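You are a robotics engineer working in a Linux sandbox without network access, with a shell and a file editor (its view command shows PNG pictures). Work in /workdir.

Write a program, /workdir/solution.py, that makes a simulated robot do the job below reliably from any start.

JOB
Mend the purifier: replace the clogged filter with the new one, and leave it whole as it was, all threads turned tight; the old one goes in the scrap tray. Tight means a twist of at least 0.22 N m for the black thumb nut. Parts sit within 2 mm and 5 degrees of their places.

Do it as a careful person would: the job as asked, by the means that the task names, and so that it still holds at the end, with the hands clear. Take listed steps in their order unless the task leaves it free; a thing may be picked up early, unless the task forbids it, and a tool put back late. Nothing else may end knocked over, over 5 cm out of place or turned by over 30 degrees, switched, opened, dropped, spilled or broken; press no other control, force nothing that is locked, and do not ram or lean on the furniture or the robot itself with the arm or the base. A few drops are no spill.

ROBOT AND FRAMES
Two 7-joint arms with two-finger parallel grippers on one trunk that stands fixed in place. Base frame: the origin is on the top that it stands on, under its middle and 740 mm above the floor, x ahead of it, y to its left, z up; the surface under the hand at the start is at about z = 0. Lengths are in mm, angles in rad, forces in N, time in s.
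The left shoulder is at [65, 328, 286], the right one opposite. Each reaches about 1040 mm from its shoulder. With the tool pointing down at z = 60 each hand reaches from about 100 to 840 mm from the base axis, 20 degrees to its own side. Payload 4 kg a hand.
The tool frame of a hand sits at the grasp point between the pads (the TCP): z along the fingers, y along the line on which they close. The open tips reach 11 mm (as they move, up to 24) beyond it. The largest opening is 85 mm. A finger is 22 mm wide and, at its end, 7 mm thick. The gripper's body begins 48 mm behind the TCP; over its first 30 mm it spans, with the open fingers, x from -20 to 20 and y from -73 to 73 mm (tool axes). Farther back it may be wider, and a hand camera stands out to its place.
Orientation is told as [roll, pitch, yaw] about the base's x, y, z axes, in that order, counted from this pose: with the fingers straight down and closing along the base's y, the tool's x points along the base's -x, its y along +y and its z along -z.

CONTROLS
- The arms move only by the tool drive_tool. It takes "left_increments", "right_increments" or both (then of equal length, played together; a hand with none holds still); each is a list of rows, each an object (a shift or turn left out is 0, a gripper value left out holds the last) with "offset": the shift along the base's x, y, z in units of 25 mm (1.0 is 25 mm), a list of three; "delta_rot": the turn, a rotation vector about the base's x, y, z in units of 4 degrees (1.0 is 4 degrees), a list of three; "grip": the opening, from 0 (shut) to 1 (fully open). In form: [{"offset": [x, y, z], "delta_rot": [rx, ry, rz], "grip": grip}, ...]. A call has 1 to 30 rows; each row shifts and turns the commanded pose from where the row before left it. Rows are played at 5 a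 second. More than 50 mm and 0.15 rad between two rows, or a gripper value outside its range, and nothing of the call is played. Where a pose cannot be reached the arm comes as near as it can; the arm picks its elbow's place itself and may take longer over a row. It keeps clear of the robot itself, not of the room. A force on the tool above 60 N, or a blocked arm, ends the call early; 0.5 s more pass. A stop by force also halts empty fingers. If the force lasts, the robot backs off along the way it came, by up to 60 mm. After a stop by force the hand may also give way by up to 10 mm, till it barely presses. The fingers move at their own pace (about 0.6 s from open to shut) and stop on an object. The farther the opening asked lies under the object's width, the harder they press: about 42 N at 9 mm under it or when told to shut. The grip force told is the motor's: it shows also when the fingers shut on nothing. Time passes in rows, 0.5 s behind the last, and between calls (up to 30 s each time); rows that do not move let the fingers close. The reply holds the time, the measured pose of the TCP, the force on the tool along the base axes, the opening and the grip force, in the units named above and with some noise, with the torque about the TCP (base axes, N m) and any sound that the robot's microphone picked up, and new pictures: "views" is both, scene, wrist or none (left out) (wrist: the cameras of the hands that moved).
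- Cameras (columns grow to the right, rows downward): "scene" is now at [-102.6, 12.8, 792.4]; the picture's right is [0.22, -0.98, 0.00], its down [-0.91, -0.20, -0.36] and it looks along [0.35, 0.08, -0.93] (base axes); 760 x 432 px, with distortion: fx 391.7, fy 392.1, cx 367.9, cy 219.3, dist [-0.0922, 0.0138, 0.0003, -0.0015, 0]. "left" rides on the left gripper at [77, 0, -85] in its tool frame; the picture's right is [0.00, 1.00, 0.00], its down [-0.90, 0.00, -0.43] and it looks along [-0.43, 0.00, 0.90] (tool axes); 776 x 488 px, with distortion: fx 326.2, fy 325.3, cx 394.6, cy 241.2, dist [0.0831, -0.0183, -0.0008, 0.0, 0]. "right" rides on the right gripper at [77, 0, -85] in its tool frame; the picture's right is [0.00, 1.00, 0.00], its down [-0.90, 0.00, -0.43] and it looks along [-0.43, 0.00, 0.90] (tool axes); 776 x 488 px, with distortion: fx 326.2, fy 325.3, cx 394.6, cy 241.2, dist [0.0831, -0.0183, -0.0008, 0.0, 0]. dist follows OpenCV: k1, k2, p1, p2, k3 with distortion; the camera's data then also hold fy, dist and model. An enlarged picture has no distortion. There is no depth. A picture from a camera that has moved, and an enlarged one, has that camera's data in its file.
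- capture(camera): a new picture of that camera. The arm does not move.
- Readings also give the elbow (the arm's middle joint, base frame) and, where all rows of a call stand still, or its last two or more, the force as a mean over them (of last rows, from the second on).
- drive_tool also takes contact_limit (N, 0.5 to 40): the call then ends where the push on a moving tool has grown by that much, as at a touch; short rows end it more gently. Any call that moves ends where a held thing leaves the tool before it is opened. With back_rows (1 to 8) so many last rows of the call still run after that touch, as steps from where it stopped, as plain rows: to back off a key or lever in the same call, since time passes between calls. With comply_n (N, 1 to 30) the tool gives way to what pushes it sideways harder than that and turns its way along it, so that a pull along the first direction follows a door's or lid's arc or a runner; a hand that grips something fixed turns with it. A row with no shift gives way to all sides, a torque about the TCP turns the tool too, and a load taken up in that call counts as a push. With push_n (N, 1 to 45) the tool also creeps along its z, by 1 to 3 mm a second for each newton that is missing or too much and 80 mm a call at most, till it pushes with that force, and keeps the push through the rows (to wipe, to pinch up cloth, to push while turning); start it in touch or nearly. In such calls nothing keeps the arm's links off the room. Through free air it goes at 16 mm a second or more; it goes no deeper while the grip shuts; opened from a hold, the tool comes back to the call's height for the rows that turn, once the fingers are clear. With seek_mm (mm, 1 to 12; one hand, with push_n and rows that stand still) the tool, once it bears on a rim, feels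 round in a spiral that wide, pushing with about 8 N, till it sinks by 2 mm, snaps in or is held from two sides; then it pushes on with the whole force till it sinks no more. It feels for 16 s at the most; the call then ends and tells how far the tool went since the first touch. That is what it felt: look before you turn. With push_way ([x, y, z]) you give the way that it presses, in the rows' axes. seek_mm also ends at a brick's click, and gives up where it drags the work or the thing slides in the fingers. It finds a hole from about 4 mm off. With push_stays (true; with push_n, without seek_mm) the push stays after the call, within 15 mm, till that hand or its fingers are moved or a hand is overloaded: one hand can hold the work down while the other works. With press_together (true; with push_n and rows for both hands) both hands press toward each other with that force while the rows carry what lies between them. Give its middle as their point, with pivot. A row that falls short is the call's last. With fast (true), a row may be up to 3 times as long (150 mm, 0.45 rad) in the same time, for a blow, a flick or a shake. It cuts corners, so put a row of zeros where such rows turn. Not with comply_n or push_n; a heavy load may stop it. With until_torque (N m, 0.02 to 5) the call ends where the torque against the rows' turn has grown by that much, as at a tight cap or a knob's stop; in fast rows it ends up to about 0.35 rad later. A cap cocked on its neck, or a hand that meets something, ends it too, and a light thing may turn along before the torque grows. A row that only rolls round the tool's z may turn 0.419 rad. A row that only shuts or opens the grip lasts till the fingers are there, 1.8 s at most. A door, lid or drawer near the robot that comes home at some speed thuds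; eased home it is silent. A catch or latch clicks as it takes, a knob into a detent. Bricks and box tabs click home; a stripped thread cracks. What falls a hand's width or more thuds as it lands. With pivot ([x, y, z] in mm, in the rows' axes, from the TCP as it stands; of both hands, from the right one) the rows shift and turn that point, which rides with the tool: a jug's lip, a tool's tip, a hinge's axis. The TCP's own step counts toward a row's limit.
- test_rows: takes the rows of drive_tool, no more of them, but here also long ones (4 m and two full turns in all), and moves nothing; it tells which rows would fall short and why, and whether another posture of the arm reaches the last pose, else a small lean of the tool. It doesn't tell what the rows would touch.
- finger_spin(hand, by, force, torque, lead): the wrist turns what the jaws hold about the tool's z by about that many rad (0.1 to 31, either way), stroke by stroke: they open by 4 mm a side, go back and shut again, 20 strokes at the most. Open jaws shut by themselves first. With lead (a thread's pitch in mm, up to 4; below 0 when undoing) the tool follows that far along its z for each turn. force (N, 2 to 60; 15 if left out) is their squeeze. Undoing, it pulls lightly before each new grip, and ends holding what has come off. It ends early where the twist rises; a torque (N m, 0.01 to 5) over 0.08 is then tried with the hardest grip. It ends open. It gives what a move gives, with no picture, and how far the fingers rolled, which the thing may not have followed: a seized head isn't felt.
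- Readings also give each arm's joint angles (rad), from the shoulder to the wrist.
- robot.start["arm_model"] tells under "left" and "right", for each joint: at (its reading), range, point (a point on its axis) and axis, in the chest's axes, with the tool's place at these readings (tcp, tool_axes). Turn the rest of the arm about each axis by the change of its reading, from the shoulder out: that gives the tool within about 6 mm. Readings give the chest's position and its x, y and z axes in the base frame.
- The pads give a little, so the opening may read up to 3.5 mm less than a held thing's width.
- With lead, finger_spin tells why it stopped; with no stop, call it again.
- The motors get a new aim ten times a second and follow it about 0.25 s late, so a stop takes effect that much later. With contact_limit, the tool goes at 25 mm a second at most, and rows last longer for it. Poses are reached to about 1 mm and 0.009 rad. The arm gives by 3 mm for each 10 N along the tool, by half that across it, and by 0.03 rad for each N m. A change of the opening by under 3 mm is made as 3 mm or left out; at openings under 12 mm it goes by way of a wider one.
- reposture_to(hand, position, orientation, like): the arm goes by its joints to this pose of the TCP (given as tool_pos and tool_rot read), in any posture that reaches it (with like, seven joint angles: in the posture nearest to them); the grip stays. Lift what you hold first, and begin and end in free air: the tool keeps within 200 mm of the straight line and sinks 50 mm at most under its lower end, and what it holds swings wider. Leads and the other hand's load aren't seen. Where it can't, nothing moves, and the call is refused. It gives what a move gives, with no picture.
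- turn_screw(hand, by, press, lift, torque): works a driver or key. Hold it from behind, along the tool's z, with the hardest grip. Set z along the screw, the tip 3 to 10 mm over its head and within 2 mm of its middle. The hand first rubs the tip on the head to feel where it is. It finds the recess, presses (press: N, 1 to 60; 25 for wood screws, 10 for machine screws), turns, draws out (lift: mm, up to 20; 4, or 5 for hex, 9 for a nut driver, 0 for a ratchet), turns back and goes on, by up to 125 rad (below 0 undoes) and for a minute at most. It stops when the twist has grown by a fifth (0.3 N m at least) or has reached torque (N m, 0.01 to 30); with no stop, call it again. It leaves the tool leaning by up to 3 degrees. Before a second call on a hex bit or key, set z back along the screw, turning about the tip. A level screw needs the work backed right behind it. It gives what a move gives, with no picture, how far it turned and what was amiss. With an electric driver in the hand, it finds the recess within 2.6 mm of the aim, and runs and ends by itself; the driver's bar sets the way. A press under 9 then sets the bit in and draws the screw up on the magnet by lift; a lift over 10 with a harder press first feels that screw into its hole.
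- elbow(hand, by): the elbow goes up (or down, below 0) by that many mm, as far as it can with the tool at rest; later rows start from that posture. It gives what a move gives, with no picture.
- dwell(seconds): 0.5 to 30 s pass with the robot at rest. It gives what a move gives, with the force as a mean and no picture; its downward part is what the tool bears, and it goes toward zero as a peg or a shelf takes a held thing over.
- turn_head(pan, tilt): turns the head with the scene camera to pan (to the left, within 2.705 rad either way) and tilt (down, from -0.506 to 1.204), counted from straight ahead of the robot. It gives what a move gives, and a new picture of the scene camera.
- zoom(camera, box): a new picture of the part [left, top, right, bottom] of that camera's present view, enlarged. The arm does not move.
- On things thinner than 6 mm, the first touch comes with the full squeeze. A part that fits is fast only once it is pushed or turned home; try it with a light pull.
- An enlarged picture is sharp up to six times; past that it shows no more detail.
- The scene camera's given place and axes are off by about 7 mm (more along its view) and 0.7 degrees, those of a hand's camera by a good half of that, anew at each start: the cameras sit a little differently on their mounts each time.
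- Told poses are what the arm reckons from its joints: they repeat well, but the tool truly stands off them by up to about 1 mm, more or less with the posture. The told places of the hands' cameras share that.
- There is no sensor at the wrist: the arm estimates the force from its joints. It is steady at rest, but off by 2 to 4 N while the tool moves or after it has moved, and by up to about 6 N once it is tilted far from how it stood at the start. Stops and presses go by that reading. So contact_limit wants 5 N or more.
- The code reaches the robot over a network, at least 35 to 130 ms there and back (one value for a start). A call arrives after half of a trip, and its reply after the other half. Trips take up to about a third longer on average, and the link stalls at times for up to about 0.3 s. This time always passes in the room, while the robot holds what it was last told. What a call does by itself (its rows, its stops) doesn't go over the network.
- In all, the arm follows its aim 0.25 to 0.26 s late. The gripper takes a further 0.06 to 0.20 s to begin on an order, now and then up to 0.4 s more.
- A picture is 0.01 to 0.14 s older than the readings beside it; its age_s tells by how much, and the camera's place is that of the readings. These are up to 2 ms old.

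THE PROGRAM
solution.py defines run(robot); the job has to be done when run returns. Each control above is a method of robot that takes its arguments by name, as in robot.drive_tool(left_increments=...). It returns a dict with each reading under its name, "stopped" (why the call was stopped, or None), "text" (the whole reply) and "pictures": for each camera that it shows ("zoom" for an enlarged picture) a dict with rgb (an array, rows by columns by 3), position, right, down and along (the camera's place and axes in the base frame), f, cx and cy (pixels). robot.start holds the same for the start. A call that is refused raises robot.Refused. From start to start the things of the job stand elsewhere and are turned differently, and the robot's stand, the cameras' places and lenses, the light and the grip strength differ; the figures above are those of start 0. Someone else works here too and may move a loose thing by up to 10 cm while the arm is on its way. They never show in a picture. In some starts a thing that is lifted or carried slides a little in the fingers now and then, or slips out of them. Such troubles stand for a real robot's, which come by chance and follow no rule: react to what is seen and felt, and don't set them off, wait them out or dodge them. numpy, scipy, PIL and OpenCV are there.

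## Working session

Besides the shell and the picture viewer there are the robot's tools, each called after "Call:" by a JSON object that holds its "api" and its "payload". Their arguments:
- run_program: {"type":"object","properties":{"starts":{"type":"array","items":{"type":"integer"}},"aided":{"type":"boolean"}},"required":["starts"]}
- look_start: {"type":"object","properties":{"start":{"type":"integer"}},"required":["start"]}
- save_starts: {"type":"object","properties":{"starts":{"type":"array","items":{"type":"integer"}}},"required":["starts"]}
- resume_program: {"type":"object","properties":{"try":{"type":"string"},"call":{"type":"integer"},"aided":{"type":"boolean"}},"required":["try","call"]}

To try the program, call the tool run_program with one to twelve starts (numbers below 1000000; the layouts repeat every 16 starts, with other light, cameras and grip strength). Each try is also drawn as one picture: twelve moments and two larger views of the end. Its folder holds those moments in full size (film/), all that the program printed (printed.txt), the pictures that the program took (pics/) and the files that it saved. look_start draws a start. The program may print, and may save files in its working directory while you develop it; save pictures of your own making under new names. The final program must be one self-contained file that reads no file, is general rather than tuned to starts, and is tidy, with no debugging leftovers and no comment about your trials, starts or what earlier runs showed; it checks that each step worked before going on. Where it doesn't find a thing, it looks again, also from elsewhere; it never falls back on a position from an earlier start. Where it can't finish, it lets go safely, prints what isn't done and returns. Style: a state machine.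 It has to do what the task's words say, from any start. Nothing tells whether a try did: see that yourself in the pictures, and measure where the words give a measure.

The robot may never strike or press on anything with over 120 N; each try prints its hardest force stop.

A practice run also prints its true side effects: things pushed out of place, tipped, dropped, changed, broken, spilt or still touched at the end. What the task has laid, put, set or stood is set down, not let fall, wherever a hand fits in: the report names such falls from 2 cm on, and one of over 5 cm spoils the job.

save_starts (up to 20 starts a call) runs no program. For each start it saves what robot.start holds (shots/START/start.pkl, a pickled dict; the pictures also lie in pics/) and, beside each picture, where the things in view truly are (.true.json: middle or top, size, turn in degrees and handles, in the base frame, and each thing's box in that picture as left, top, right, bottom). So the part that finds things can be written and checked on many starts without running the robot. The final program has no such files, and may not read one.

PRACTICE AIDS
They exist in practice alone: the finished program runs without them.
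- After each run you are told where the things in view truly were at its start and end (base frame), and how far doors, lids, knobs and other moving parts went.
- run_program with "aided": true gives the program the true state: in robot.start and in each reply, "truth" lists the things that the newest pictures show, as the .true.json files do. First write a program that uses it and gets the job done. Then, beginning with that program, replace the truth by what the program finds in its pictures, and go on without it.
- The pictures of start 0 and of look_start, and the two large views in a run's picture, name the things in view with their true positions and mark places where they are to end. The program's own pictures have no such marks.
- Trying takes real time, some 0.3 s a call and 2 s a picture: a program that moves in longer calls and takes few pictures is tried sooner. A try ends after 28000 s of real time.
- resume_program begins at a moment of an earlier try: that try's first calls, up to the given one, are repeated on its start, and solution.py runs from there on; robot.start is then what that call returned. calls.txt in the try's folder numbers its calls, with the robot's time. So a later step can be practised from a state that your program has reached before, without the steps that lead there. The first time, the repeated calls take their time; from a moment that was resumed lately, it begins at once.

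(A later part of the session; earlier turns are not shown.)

Call:
{"api": "run_program", "payload": {"starts": [4012,4029,4046,4063,4080,4097,4114,4131,4148,4165,4182,4199]}}

```text
start 4012: the program ran to its end; ended at 721 s after 238 calls; force stops 0; side effects: none; picture: runs/060_start4012/film.png
truly, at the start (base frame, mm): blue purifier housing middle [170.0, 53.0, 51.0], turned -44.0 degrees; new filter middle [170.0, 216.0, 20.0], turned 176.0 degrees; steel filter guard middle [170.0, 53.0, 62.0], turned -44.0 degrees; black thumb nut middle [170.0, 53.0, 99.0], turned -44.0 degrees; clogged filter middle [170.0, 53.0, 54.0], turned -44.0 degrees; scrap top [126.0, -173.0, 4.0], turned -112.0 degrees; leaflet middle [372.0, -61.0, 133.0], turned -90.0 degrees; small white push button middle [303.0, 480.0, 18.0], turned -90.0 degrees; leaflet middle [467.0, 720.0, 133.0], turned -90.0 degrees; yellow push button middle [228.0, 445.0, 18.0], turned -90.0 degrees; blue push button middle [228.0, 515.0, 18.0], turned -90.0 degrees
truly, at the end (base frame, mm): blue purifier housing middle [173.0, 53.0, 51.0], turned -44.0 degrees; new filter middle [172.0, 53.0, 54.0], turned 176.0 degrees; steel filter guard middle [172.0, 53.0, 62.0], turned -44.0 degrees; black thumb nut middle [173.0, 53.0, 99.0], turned 96.0 degrees; clogged filter middle [126.0, -172.0, 24.0], turned -74.0 degrees; scrap top [126.0, -173.0, 4.0], turned -112.0 degrees; leaflet middle [372.0, -61.0, 133.0], turned -90.0 degrees; scrap tray middle [126.0, -173.0, 18.0], turned -112.0 degrees
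The thumb nut took a twist of about 0.59 N m.
The purifier is mended.

start 4029: the program ran to its end; ended at 709 s after 249 calls; force stops 0; side effects: none; picture: runs/060_start4029/film.png
truly, at the start (base frame, mm): blue purifier housing middle [159.0, -130.0, 51.0], turned 100.0 degrees; new filter middle [6.0, -201.0, 20.0], turned -140.0 degrees; steel filter guard middle [159.0, -130.0, 62.0], turned 100.0 degrees; black thumb nut middle [159.0, -130.0, 99.0], turned 100.0 degrees; scrap top [93.0, 137.0, 4.0], turned 87.0 degrees
truly, at the end (base frame, mm): blue purifier housing middle [159.0, -131.0, 51.0], turned 100.0 degrees; new filter middle [158.0, -131.0, 54.0], turned -134.0 degrees; steel filter guard middle [158.0, -131.0, 62.0], turned 100.0 degrees; black thumb nut middle [159.0, -131.0, 99.0], turned 63.0 degrees; clogged filter middle [93.0, 138.0, 24.0], turned 96.0 degrees; scrap top [93.0, 137.0, 4.0], turned 87.0 degrees; scrap tray middle [93.0, 137.0, 18.0], turned 87.0 degrees; leaflet middle [-182.0, -189.0, 133.0], turned 82.0 degrees
The thumb nut took a twist of about 0.45 N m.
The purifier is mended.

start 4046: the program ran to its end; ended at 710 s after 253 calls; force stops 0; side effects: none; picture: runs/060_start4046/film.png
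truly, at the start (base frame, mm): blue purifier housing middle [77.0, -160.0, 51.0], turned 90.0 degrees; new filter middle [160.0, -322.0, 20.0], turned -120.0 degrees; steel filter guard middle [77.0, -160.0, 62.0], turned 90.0 degrees; black thumb nut middle [77.0, -160.0, 99.0], turned 90.0 degrees; scrap top [166.0, 52.0, 4.0], turned 122.0 degrees; yellow push button middle [182.0, -565.0, 18.0], turned 90.0 degrees; red push button middle [102.0, -565.0, 18.0], turned 90.0 degrees
truly, at the end (base frame, mm): blue purifier housing middle [76.0, -161.0, 51.0], turned 90.0 degrees; new filter middle [76.0, -161.0, 54.0], turned -120.0 degrees; steel filter guard middle [76.0, -161.0, 62.0], turned 90.0 degrees; black thumb nut middle [76.0, -161.0, 99.0], turned 18.0 degrees; clogged filter middle [166.0, 51.0, 24.0], turned 90.0 degrees; scrap top [166.0, 52.0, 4.0], turned 122.0 degrees; scrap tray middle [166.0, 52.0, 18.0], turned 122.0 degrees; leaflet middle [-210.0, -56.0, 133.0], turned 88.0 degrees; yellow push button middle [22.0, -495.0, 18.0], turned 90.0 degrees
The thumb nut took a twist of about 0.47 N m.
The purifier is mended.

start 4063: the program ran to its end; ended at 1098 s after 262 calls; force stops 0; side effects: none; picture: runs/060_start4063/film.png
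truly, at the start (base frame, mm): blue purifier housing middle [72.0, 187.0, 51.0], turned -111.0 degrees; new filter middle [228.0, 146.0, 20.0], turned -20.0 degrees; steel filter guard middle [72.0, 187.0, 62.0], turned -111.0 degrees; black thumb nut middle [72.0, 187.0, 99.0], turned -111.0 degrees; clogged filter middle [72.0, 187.0, 54.0], turned -111.0 degrees; scrap top [137.0, -24.0, 4.0], turned 82.0 degrees; leaflet middle [467.0, 720.0, 133.0], turned -90.0 degrees; leaflet middle [461.0, 107.0, 133.0], turned -110.0 degrees; small white push button middle [303.0, 480.0, 18.0], turned -90.0 degrees; blue push button middle [228.0, 515.0, 18.0], turned -90.0 degrees; yellow push button middle [228.0, 445.0, 18.0], turned -90.0 degrees; scrap tray middle [137.0, -24.0, 18.0], turned 82.0 degrees; wooden controller case middle [178.0, 720.0, 29.0], turned -90.0 degrees
truly, at the end (base frame, mm): blue purifier housing middle [69.0, 187.0, 51.0], turned -112.0 degrees; steel filter guard middle [70.0, 187.0, 62.0], turned -111.0 degrees; black thumb nut middle [69.0, 187.0, 99.0], turned -80.0 degrees; clogged filter middle [137.0, -24.0, 24.0], turned -127.0 degrees; scrap top [137.0, -24.0, 4.0], turned 82.0 degrees; scrap tray middle [137.0, -24.0, 18.0], turned 82.0 degrees; red push button middle [68.0, 445.0, 18.0], turned -90.0 degrees; blue push button middle [148.0, 445.0, 18.0], turned -90.0 degrees; yellow push button middle [68.0, 515.0, 18.0], turned -90.0 degrees; red push button middle [148.0, 515.0, 18.0], turned -90.0 degrees; leaflet middle [461.0, 107.0, 133.0], turned -110.0 degrees; blue push button middle [228.0, 515.0, 18.0], turned -90.0 degrees; small white push button middle [303.0, 480.0, 18.0], turned -90.0 degrees
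The thumb nut took a twist of about 0.46 N m.
The purifier is mended.

start 4080: the program ran to its end; ended at 725 s after 251 calls; force stops 0; side effects: none; picture: runs/060_start4080/film.png
truly, at the start (base frame, mm): blue purifier housing middle [230.0, 61.0, 51.0], turned -73.0 degrees; new filter middle [209.0, 206.0, 20.0], turned 58.0 degrees; steel filter guard middle [230.0, 61.0, 62.0], turned -73.0 degrees; black thumb nut middle [230.0, 61.0, 99.0], turned -73.0 degrees; clogged filter middle [230.0, 61.0, 54.0], turned -73.0 degrees; scrap top [226.0, -160.0, 4.0], turned -54.0 degrees; leaflet middle [462.0, -80.0, 133.0], turned -82.0 degrees; scrap tray middle [226.0, -160.0, 18.0], turned -54.0 degrees; small white push button middle [303.0, 480.0, 18.0], turned -90.0 degrees; yellow push button middle [228.0, 445.0, 18.0], turned -90.0 degrees
truly, at the end (base frame, mm): blue purifier housing middle [231.0, 62.0, 51.0], turned -73.0 degrees; new filter middle [231.0, 61.0, 54.0], turned 57.0 degrees; steel filter guard middle [231.0, 62.0, 62.0], turned -73.0 degrees; black thumb nut middle [231.0, 62.0, 99.0], turned -129.0 degrees; clogged filter middle [225.0, -160.0, 24.0], turned -73.0 degrees; scrap top [226.0, -160.0, 4.0], turned -54.0 degrees; leaflet middle [462.0, -80.0, 133.0], turned -82.0 degrees; scrap tray middle [226.0, -160.0, 18.0], turned -54.0 degrees
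The thumb nut took a twist of about 0.47 N m.
The purifier is mended.

start 4097: the program ran to its end; ended at 685 s after 240 calls; force stops 0; side effects: none; picture: runs/060_start4097/film.png
truly, at the start (base frame, mm): blue purifier housing middle [182.0, 70.0, 51.0], turned -107.0 degrees; new filter middle [86.0, 211.0, 20.0], turned -39.0 degrees; steel filter guard middle [182.0, 70.0, 62.0], turned -107.0 degrees; black thumb nut middle [182.0, 70.0, 99.0], turned -107.0 degrees; clogged filter middle [182.0, 70.0, 54.0], turned -107.0 degrees; scrap top [151.0, -155.0, 4.0], turned -107.0 degrees; leaflet middle [453.0, 84.0, 133.0], turned -74.0 degrees; small white push button middle [303.0, 530.0, 18.0], turned -90.0 degrees; scrap tray middle [151.0, -155.0, 18.0], turned -107.0 degrees; blue push button middle [228.0, 565.0, 18.0], turned -90.0 degrees
truly, at the end (base frame, mm): blue purifier housing middle [182.0, 70.0, 51.0], turned -106.0 degrees; new filter middle [182.0, 70.0, 54.0], turned -39.0 degrees; steel filter guard middle [183.0, 70.0, 62.0], turned -106.0 degrees; black thumb nut middle [182.0, 70.0, 99.0], turned 170.0 degrees; clogged filter middle [151.0, -155.0, 24.0], turned -107.0 degrees; scrap top [151.0, -155.0, 4.0], turned -107.0 degrees; leaflet middle [453.0, 84.0, 133.0], turned -74.0 degrees; scrap tray middle [151.0, -155.0, 18.0], turned -107.0 degrees
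The thumb nut took a twist of about 0.46 N m.
The purifier is mended.

start 4114: the program ran to its end; ended at 896 s after 330 calls; force stops 0; side effects: none; picture: runs/060_start4114/film.png
truly, at the start (base frame, mm): blue purifier housing middle [184.0, 72.0, 51.0], turned -76.0 degrees; new filter middle [235.0, 265.0, 20.0], turned -33.0 degrees; steel filter guard middle [184.0, 72.0, 62.0], turned -76.0 degrees; black thumb nut middle [184.0, 72.0, 99.0], turned -76.0 degrees; clogged filter middle [184.0, 72.0, 54.0], turned -76.0 degrees; scrap top [152.0, -122.0, 4.0], turned -62.0 degrees; leaflet middle [467.0, 30.0, 133.0], turned -92.0 degrees; small white push button middle [303.0, 530.0, 18.0], turned -90.0 degrees; yellow push button middle [228.0, 495.0, 18.0], turned -90.0 degrees; scrap tray middle [152.0, -122.0, 18.0], turned -62.0 degrees; leaflet middle [467.0, 770.0, 133.0], turned -90.0 degrees
truly, at the end (base frame, mm): blue purifier housing middle [184.0, 74.0, 51.0], turned -77.0 degrees; new filter middle [184.0, 73.0, 54.0], turned -28.0 degrees; steel filter guard middle [185.0, 73.0, 62.0], turned -76.0 degrees; black thumb nut middle [184.0, 74.0, 99.0], turned 164.0 degrees; clogged filter middle [152.0, -121.0, 24.0], turned -78.0 degrees; scrap top [152.0, -122.0, 4.0], turned -62.0 degrees; scrap tray middle [152.0, -122.0, 18.0], turned -62.0 degrees; leaflet middle [467.0, 30.0, 133.0], turned -92.0 degrees
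Setback while trying to put the thumb nut back: the thumb nut has slipped out of the fingers
Setback while trying to put the thumb nut back: the thumb nut has slipped out of the fingers
The thumb nut took a twist of about 0.51 N m.
The purifier is mended.

start 4131: the program ran to its end; ended at 703 s after 239 calls; force stops 0; side effects: none; picture: runs/060_start4131/film.png
truly, at the start (base frame, mm): blue purifier housing middle [160.0, 16.0, 51.0], turned -97.0 degrees; new filter middle [59.0, 190.0, 20.0], turned 125.0 degrees; steel filter guard middle [160.0, 16.0, 62.0], turned -97.0 degrees; black thumb nut middle [160.0, 16.0, 99.0], turned -97.0 degrees; scrap top [203.0, -193.0, 4.0], turned -84.0 degrees; leaflet middle [413.0, 155.0, 133.0], turned -103.0 degrees; scrap tray middle [203.0, -193.0, 18.0], turned -84.0 degrees; small white push button middle [303.0, 480.0, 18.0], turned -90.0 degrees; yellow push button middle [228.0, 445.0, 18.0], turned -90.0 degrees
truly, at the end (base frame, mm): blue purifier housing middle [158.0, 17.0, 51.0], turned -96.0 degrees; steel filter guard middle [159.0, 17.0, 62.0], turned -96.0 degrees; black thumb nut middle [158.0, 17.0, 99.0], turned -136.0 degrees; clogged filter middle [202.0, -193.0, 24.0], turned -97.0 degrees; scrap top [203.0, -193.0, 4.0], turned -84.0 degrees; scrap tray middle [203.0, -193.0, 18.0], turned -84.0 degrees; leaflet middle [413.0, 155.0, 133.0], turned -103.0 degrees
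Setback while trying to put the guard back: the filter guard has moved
The thumb nut took a twist of about 0.48 N m.
The purifier is mended.

start 4148: the program ran to its end; ended at 763 s after 282 calls; force stops 0; side effects: none; picture: runs/060_start4148/film.png
truly, at the start (base frame, mm): blue purifier housing middle [226.0, 103.0, 51.0], turned -87.0 degrees; new filter middle [87.0, 199.0, 20.0], turned -90.0 degrees; steel filter guard middle [226.0, 103.0, 62.0], turned -87.0 degrees; black thumb nut middle [226.0, 103.0, 99.0], turned -87.0 degrees; clogged filter middle [226.0, 103.0, 54.0], turned -87.0 degrees; scrap top [181.0, -81.0, 4.0], turned -88.0 degrees; leaflet middle [460.0, 107.0, 133.0], turned -87.0 degrees; small white push button middle [303.0, 480.0, 18.0], turned -90.0 degrees; yellow push button middle [228.0, 445.0, 18.0], turned -90.0 degrees; blue push button middle [228.0, 515.0, 18.0], turned -90.0 degrees; leaflet middle [466.0, 720.0, 133.0], turned -90.0 degrees; scrap tray middle [181.0, -81.0, 18.0], turned -88.0 degrees; wooden controller case middle [178.0, 720.0, 29.0], turned -90.0 degrees; yellow push button middle [68.0, 515.0, 18.0], turned -90.0 degrees
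truly, at the end (base frame, mm): blue purifier housing middle [225.0, 103.0, 51.0], turned -86.0 degrees; new filter middle [225.0, 104.0, 54.0], turned -79.0 degrees; steel filter guard middle [226.0, 104.0, 62.0], turned 163.0 degrees; black thumb nut middle [225.0, 103.0, 99.0], turned 152.0 degrees; clogged filter middle [181.0, -80.0, 24.0], turned -86.0 degrees; scrap top [181.0, -81.0, 4.0], turned -88.0 degrees; leaflet middle [460.0, 107.0, 133.0], turned -87.0 degrees; scrap tray middle [181.0, -81.0, 18.0], turned -88.0 degrees; yellow push button middle [228.0, 445.0, 18.0], turned -90.0 degrees
Setback while trying to take the guard off: the filter guard has slipped out of the fingers
Setback while trying to put the new filter on: the new filter has moved
The thumb nut took a twist of about 0.50 N m.
The purifier is mended.

start 4165: the program ran to its end; ended at 745 s after 276 calls; force stops 0; side effects: none; picture: runs/060_start4165/film.png
truly, at the start (base frame, mm): blue purifier housing middle [252.0, 55.0, 51.0], turned -82.0 degrees; new filter middle [193.0, 205.0, 20.0], turned 17.0 degrees; steel filter guard middle [252.0, 55.0, 62.0], turned -82.0 degrees; black thumb nut middle [252.0, 55.0, 99.0], turned -82.0 degrees; clogged filter middle [252.0, 55.0, 54.0], turned -82.0 degrees; scrap top [68.0, -171.0, 4.0], turned -81.0 degrees; leaflet middle [440.0, 53.0, 133.0], turned -90.0 degrees; small white push button middle [303.0, 480.0, 18.0], turned -90.0 degrees; yellow push button middle [228.0, 445.0, 18.0], turned -90.0 degrees
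truly, at the end (base frame, mm): blue purifier housing middle [253.0, 55.0, 51.0], turned -83.0 degrees; new filter middle [254.0, 55.0, 54.0], turned 22.0 degrees; steel filter guard middle [253.0, 55.0, 62.0], turned -83.0 degrees; black thumb nut middle [253.0, 55.0, 99.0], turned 140.0 degrees; clogged filter middle [68.0, -171.0, 24.0], turned -97.0 degrees; scrap top [68.0, -171.0, 4.0], turned -81.0 degrees; leaflet middle [440.0, 53.0, 133.0], turned -90.0 degrees; scrap tray middle [68.0, -171.0, 18.0], turned -81.0 degrees
Setback while trying to put the new filter on: the new filter has slipped out of the fingers
The thumb nut took a twist of about 0.51 N m.
The purifier is mended.

start 4182: the program ran to its end; ended at 706 s after 248 calls; force stops 0; side effects: none; picture: runs/060_start4182/film.png
truly, at the start (base frame, mm): blue purifier housing middle [206.0, 57.0, 51.0], turned -122.0 degrees; new filter middle [49.0, 184.0, 20.0], turned 122.0 degrees; steel filter guard middle [206.0, 57.0, 62.0], turned -122.0 degrees; black thumb nut middle [206.0, 57.0, 99.0], turned -122.0 degrees; clogged filter middle [206.0, 57.0, 54.0], turned -122.0 degrees; scrap top [82.0, -166.0, 4.0], turned -76.0 degrees; leaflet middle [444.0, 142.0, 133.0], turned -100.0 degrees; small white push button middle [303.0, 480.0, 18.0], turned -90.0 degrees; yellow push button middle [228.0, 445.0, 18.0], turned -90.0 degrees; blue push button middle [228.0, 515.0, 18.0], turned -90.0 degrees; leaflet middle [466.0, 720.0, 133.0], turned -90.0 degrees; scrap tray middle [82.0, -166.0, 18.0], turned -76.0 degrees
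truly, at the end (base frame, mm): blue purifier housing middle [203.0, 57.0, 51.0], turned -122.0 degrees; new filter middle [203.0, 57.0, 54.0], turned 122.0 degrees; steel filter guard middle [204.0, 57.0, 62.0], turned -122.0 degrees; black thumb nut middle [203.0, 57.0, 99.0], turned -162.0 degrees; clogged filter middle [81.0, -166.0, 24.0], turned -122.0 degrees; scrap top [82.0, -166.0, 4.0], turned -76.0 degrees; leaflet middle [444.0, 142.0, 133.0], turned -100.0 degrees; scrap tray middle [82.0, -166.0, 18.0], turned -76.0 degrees
The thumb nut took a twist of about 0.50 N m.
The purifier is mended.

start 4199: the program ran to its end; ended at 705 s after 237 calls; force stops 0; side effects: none; picture: runs/060_start4199/film.png
truly, at the start (base frame, mm): blue purifier housing middle [203.0, 77.0, 51.0], turned -117.0 degrees; new filter middle [69.0, 236.0, 20.0], turned 166.0 degrees; steel filter guard middle [203.0, 77.0, 62.0], turned -117.0 degrees; black thumb nut middle [203.0, 77.0, 99.0], turned -117.0 degrees; clogged filter middle [203.0, 77.0, 54.0], turned -117.0 degrees; scrap top [129.0, -114.0, 4.0], turned -95.0 degrees; leaflet middle [408.0, -4.0, 133.0], turned -90.0 degrees; leaflet middle [466.0, 720.0, 133.0], turned -90.0 degrees; small white push button middle [303.0, 480.0, 18.0], turned -90.0 degrees; scrap tray middle [129.0, -114.0, 18.0], turned -95.0 degrees; yellow push button middle [228.0, 445.0, 18.0], turned -90.0 degrees; blue push button middle [228.0, 515.0, 18.0], turned -90.0 degrees
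truly, at the end (base frame, mm): blue purifier housing middle [205.0, 76.0, 51.0], turned -117.0 degrees; new filter middle [204.0, 76.0, 54.0], turned 168.0 degrees; steel filter guard middle [205.0, 77.0, 62.0], turned -118.0 degrees; black thumb nut middle [205.0, 76.0, 99.0], turned -171.0 degrees; clogged filter middle [127.0, -115.0, 24.0], turned -117.0 degrees; scrap top [129.0, -114.0, 4.0], turned -95.0 degrees; leaflet middle [408.0, -4.0, 133.0], turned -90.0 degrees; scrap tray middle [129.0, -114.0, 18.0], turned -95.0 degrees; yellow push button middle [228.0, 445.0, 18.0], turned -90.0 degrees
The thumb nut took a twist of about 0.46 N m.
The purifier is mended.
```

View /workdir/runs/060_start4063/film.png

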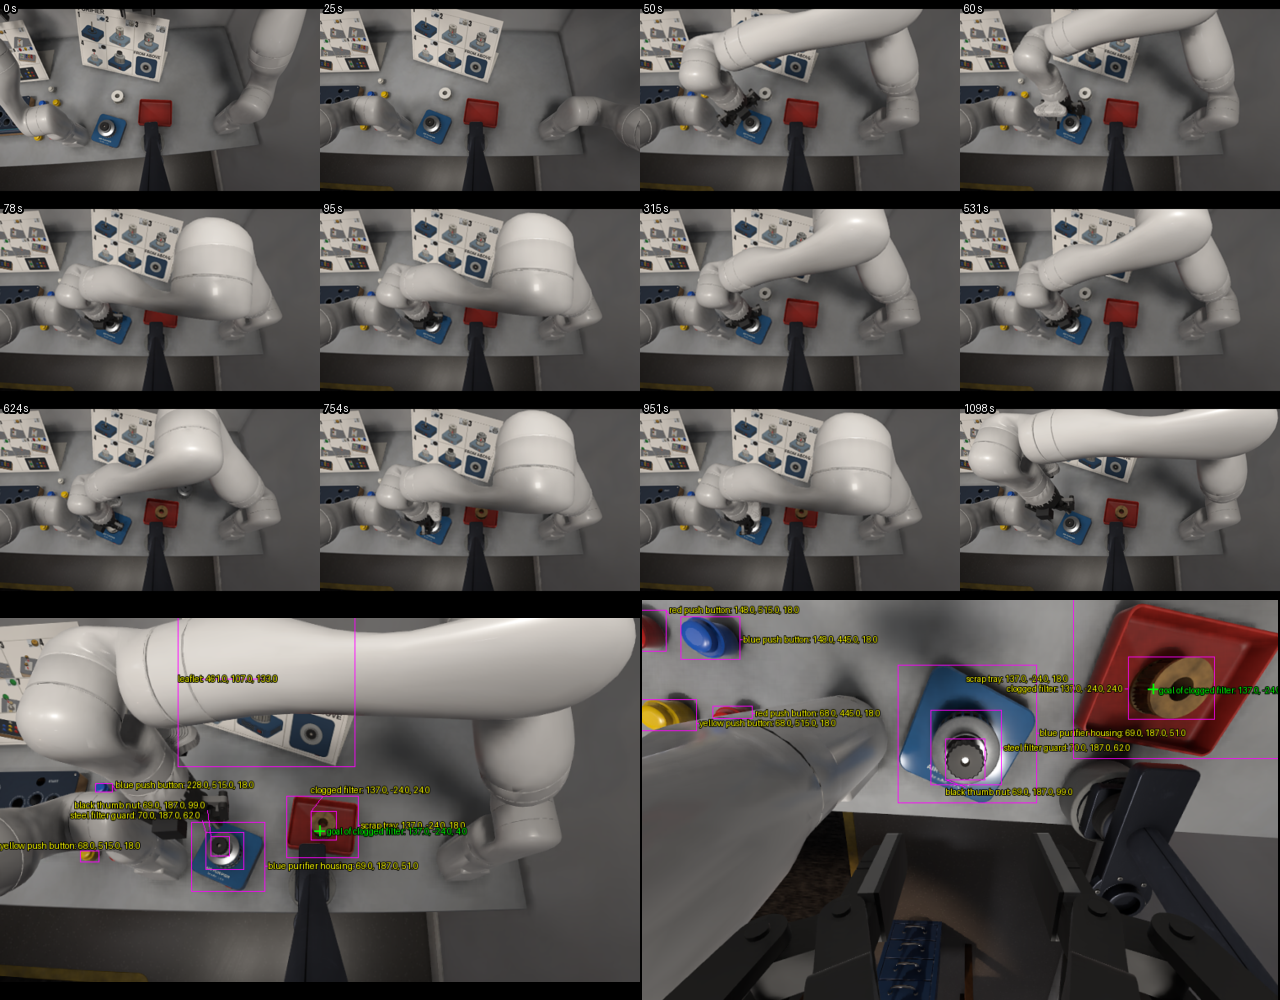

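View /workdir/runs/060_start4131/film.png

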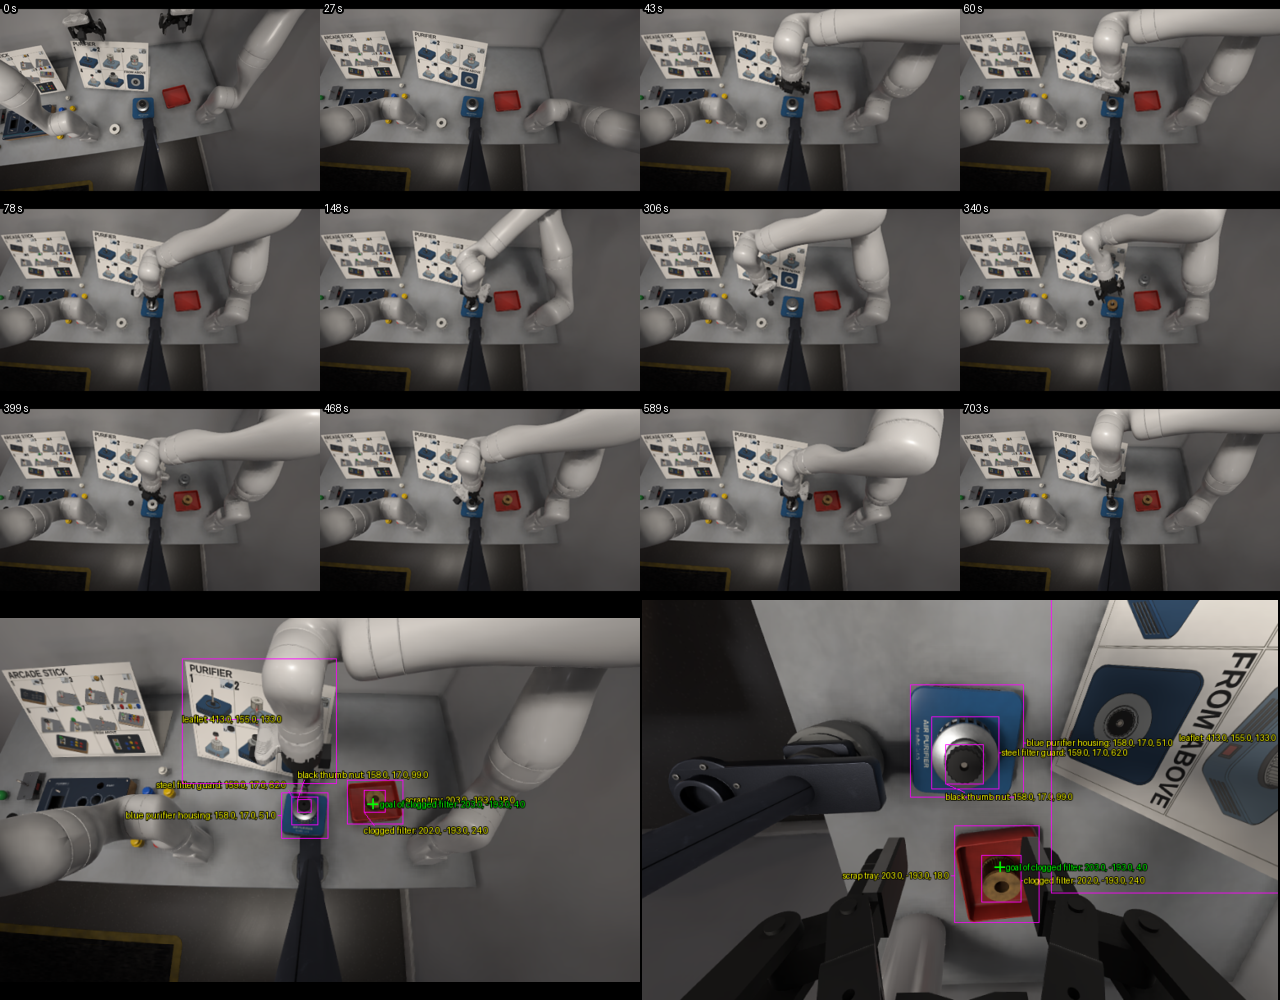

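```bash
cd /workdir && python - <<'EOF'
import glob, cv2, numpy as np
rows=[]
for s in (4063,4131):
    P=[p for p in sorted(glob.glob(f'runs/060_start{s}/pics/*.png')) if 'scene' not in p]
    P=P[-16:-4]
    ims=[]
    for p in P:
        im=cv2.resize(cv2.imread(p)[40:400,180:610],(258,216)); cv2.putText(im,f"{s} {p.split('/')[-1][:3]}",(4,16),0,0.5,(0,255,255),1); ims.append(im)
    rows+= [np.hstack(ims[:6]),np.hstack(ims[6:])]
cv2.imwrite('/tmp/check060.png',np.vstack(rows))
EOF
md5sum solution.py dev/solution_060.py; grep -n -i "open(\|pickle\|truth\|trial\|debug\|start [0-9]" solution.py; python -m pyflakes solution.py 2>&1 | head
```

```text
f243d10182fc39aee6f843b1a1e3ece3  solution.py
f243d10182fc39aee6f843b1a1e3ece3  dev/solution_060.py
python3.13: No module named pyflakes
```

View /tmp/check060.png

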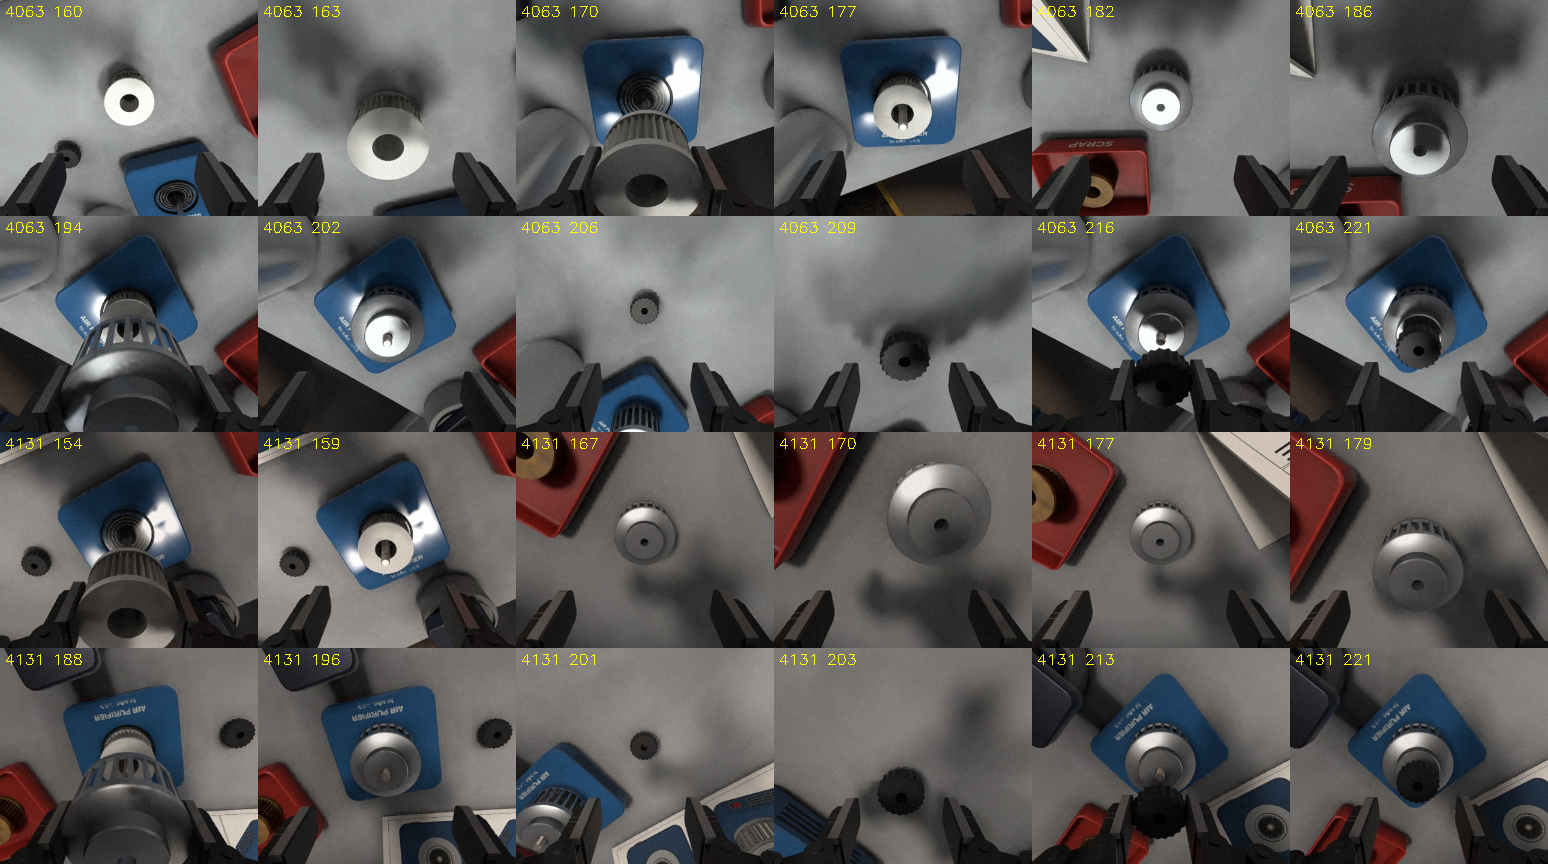

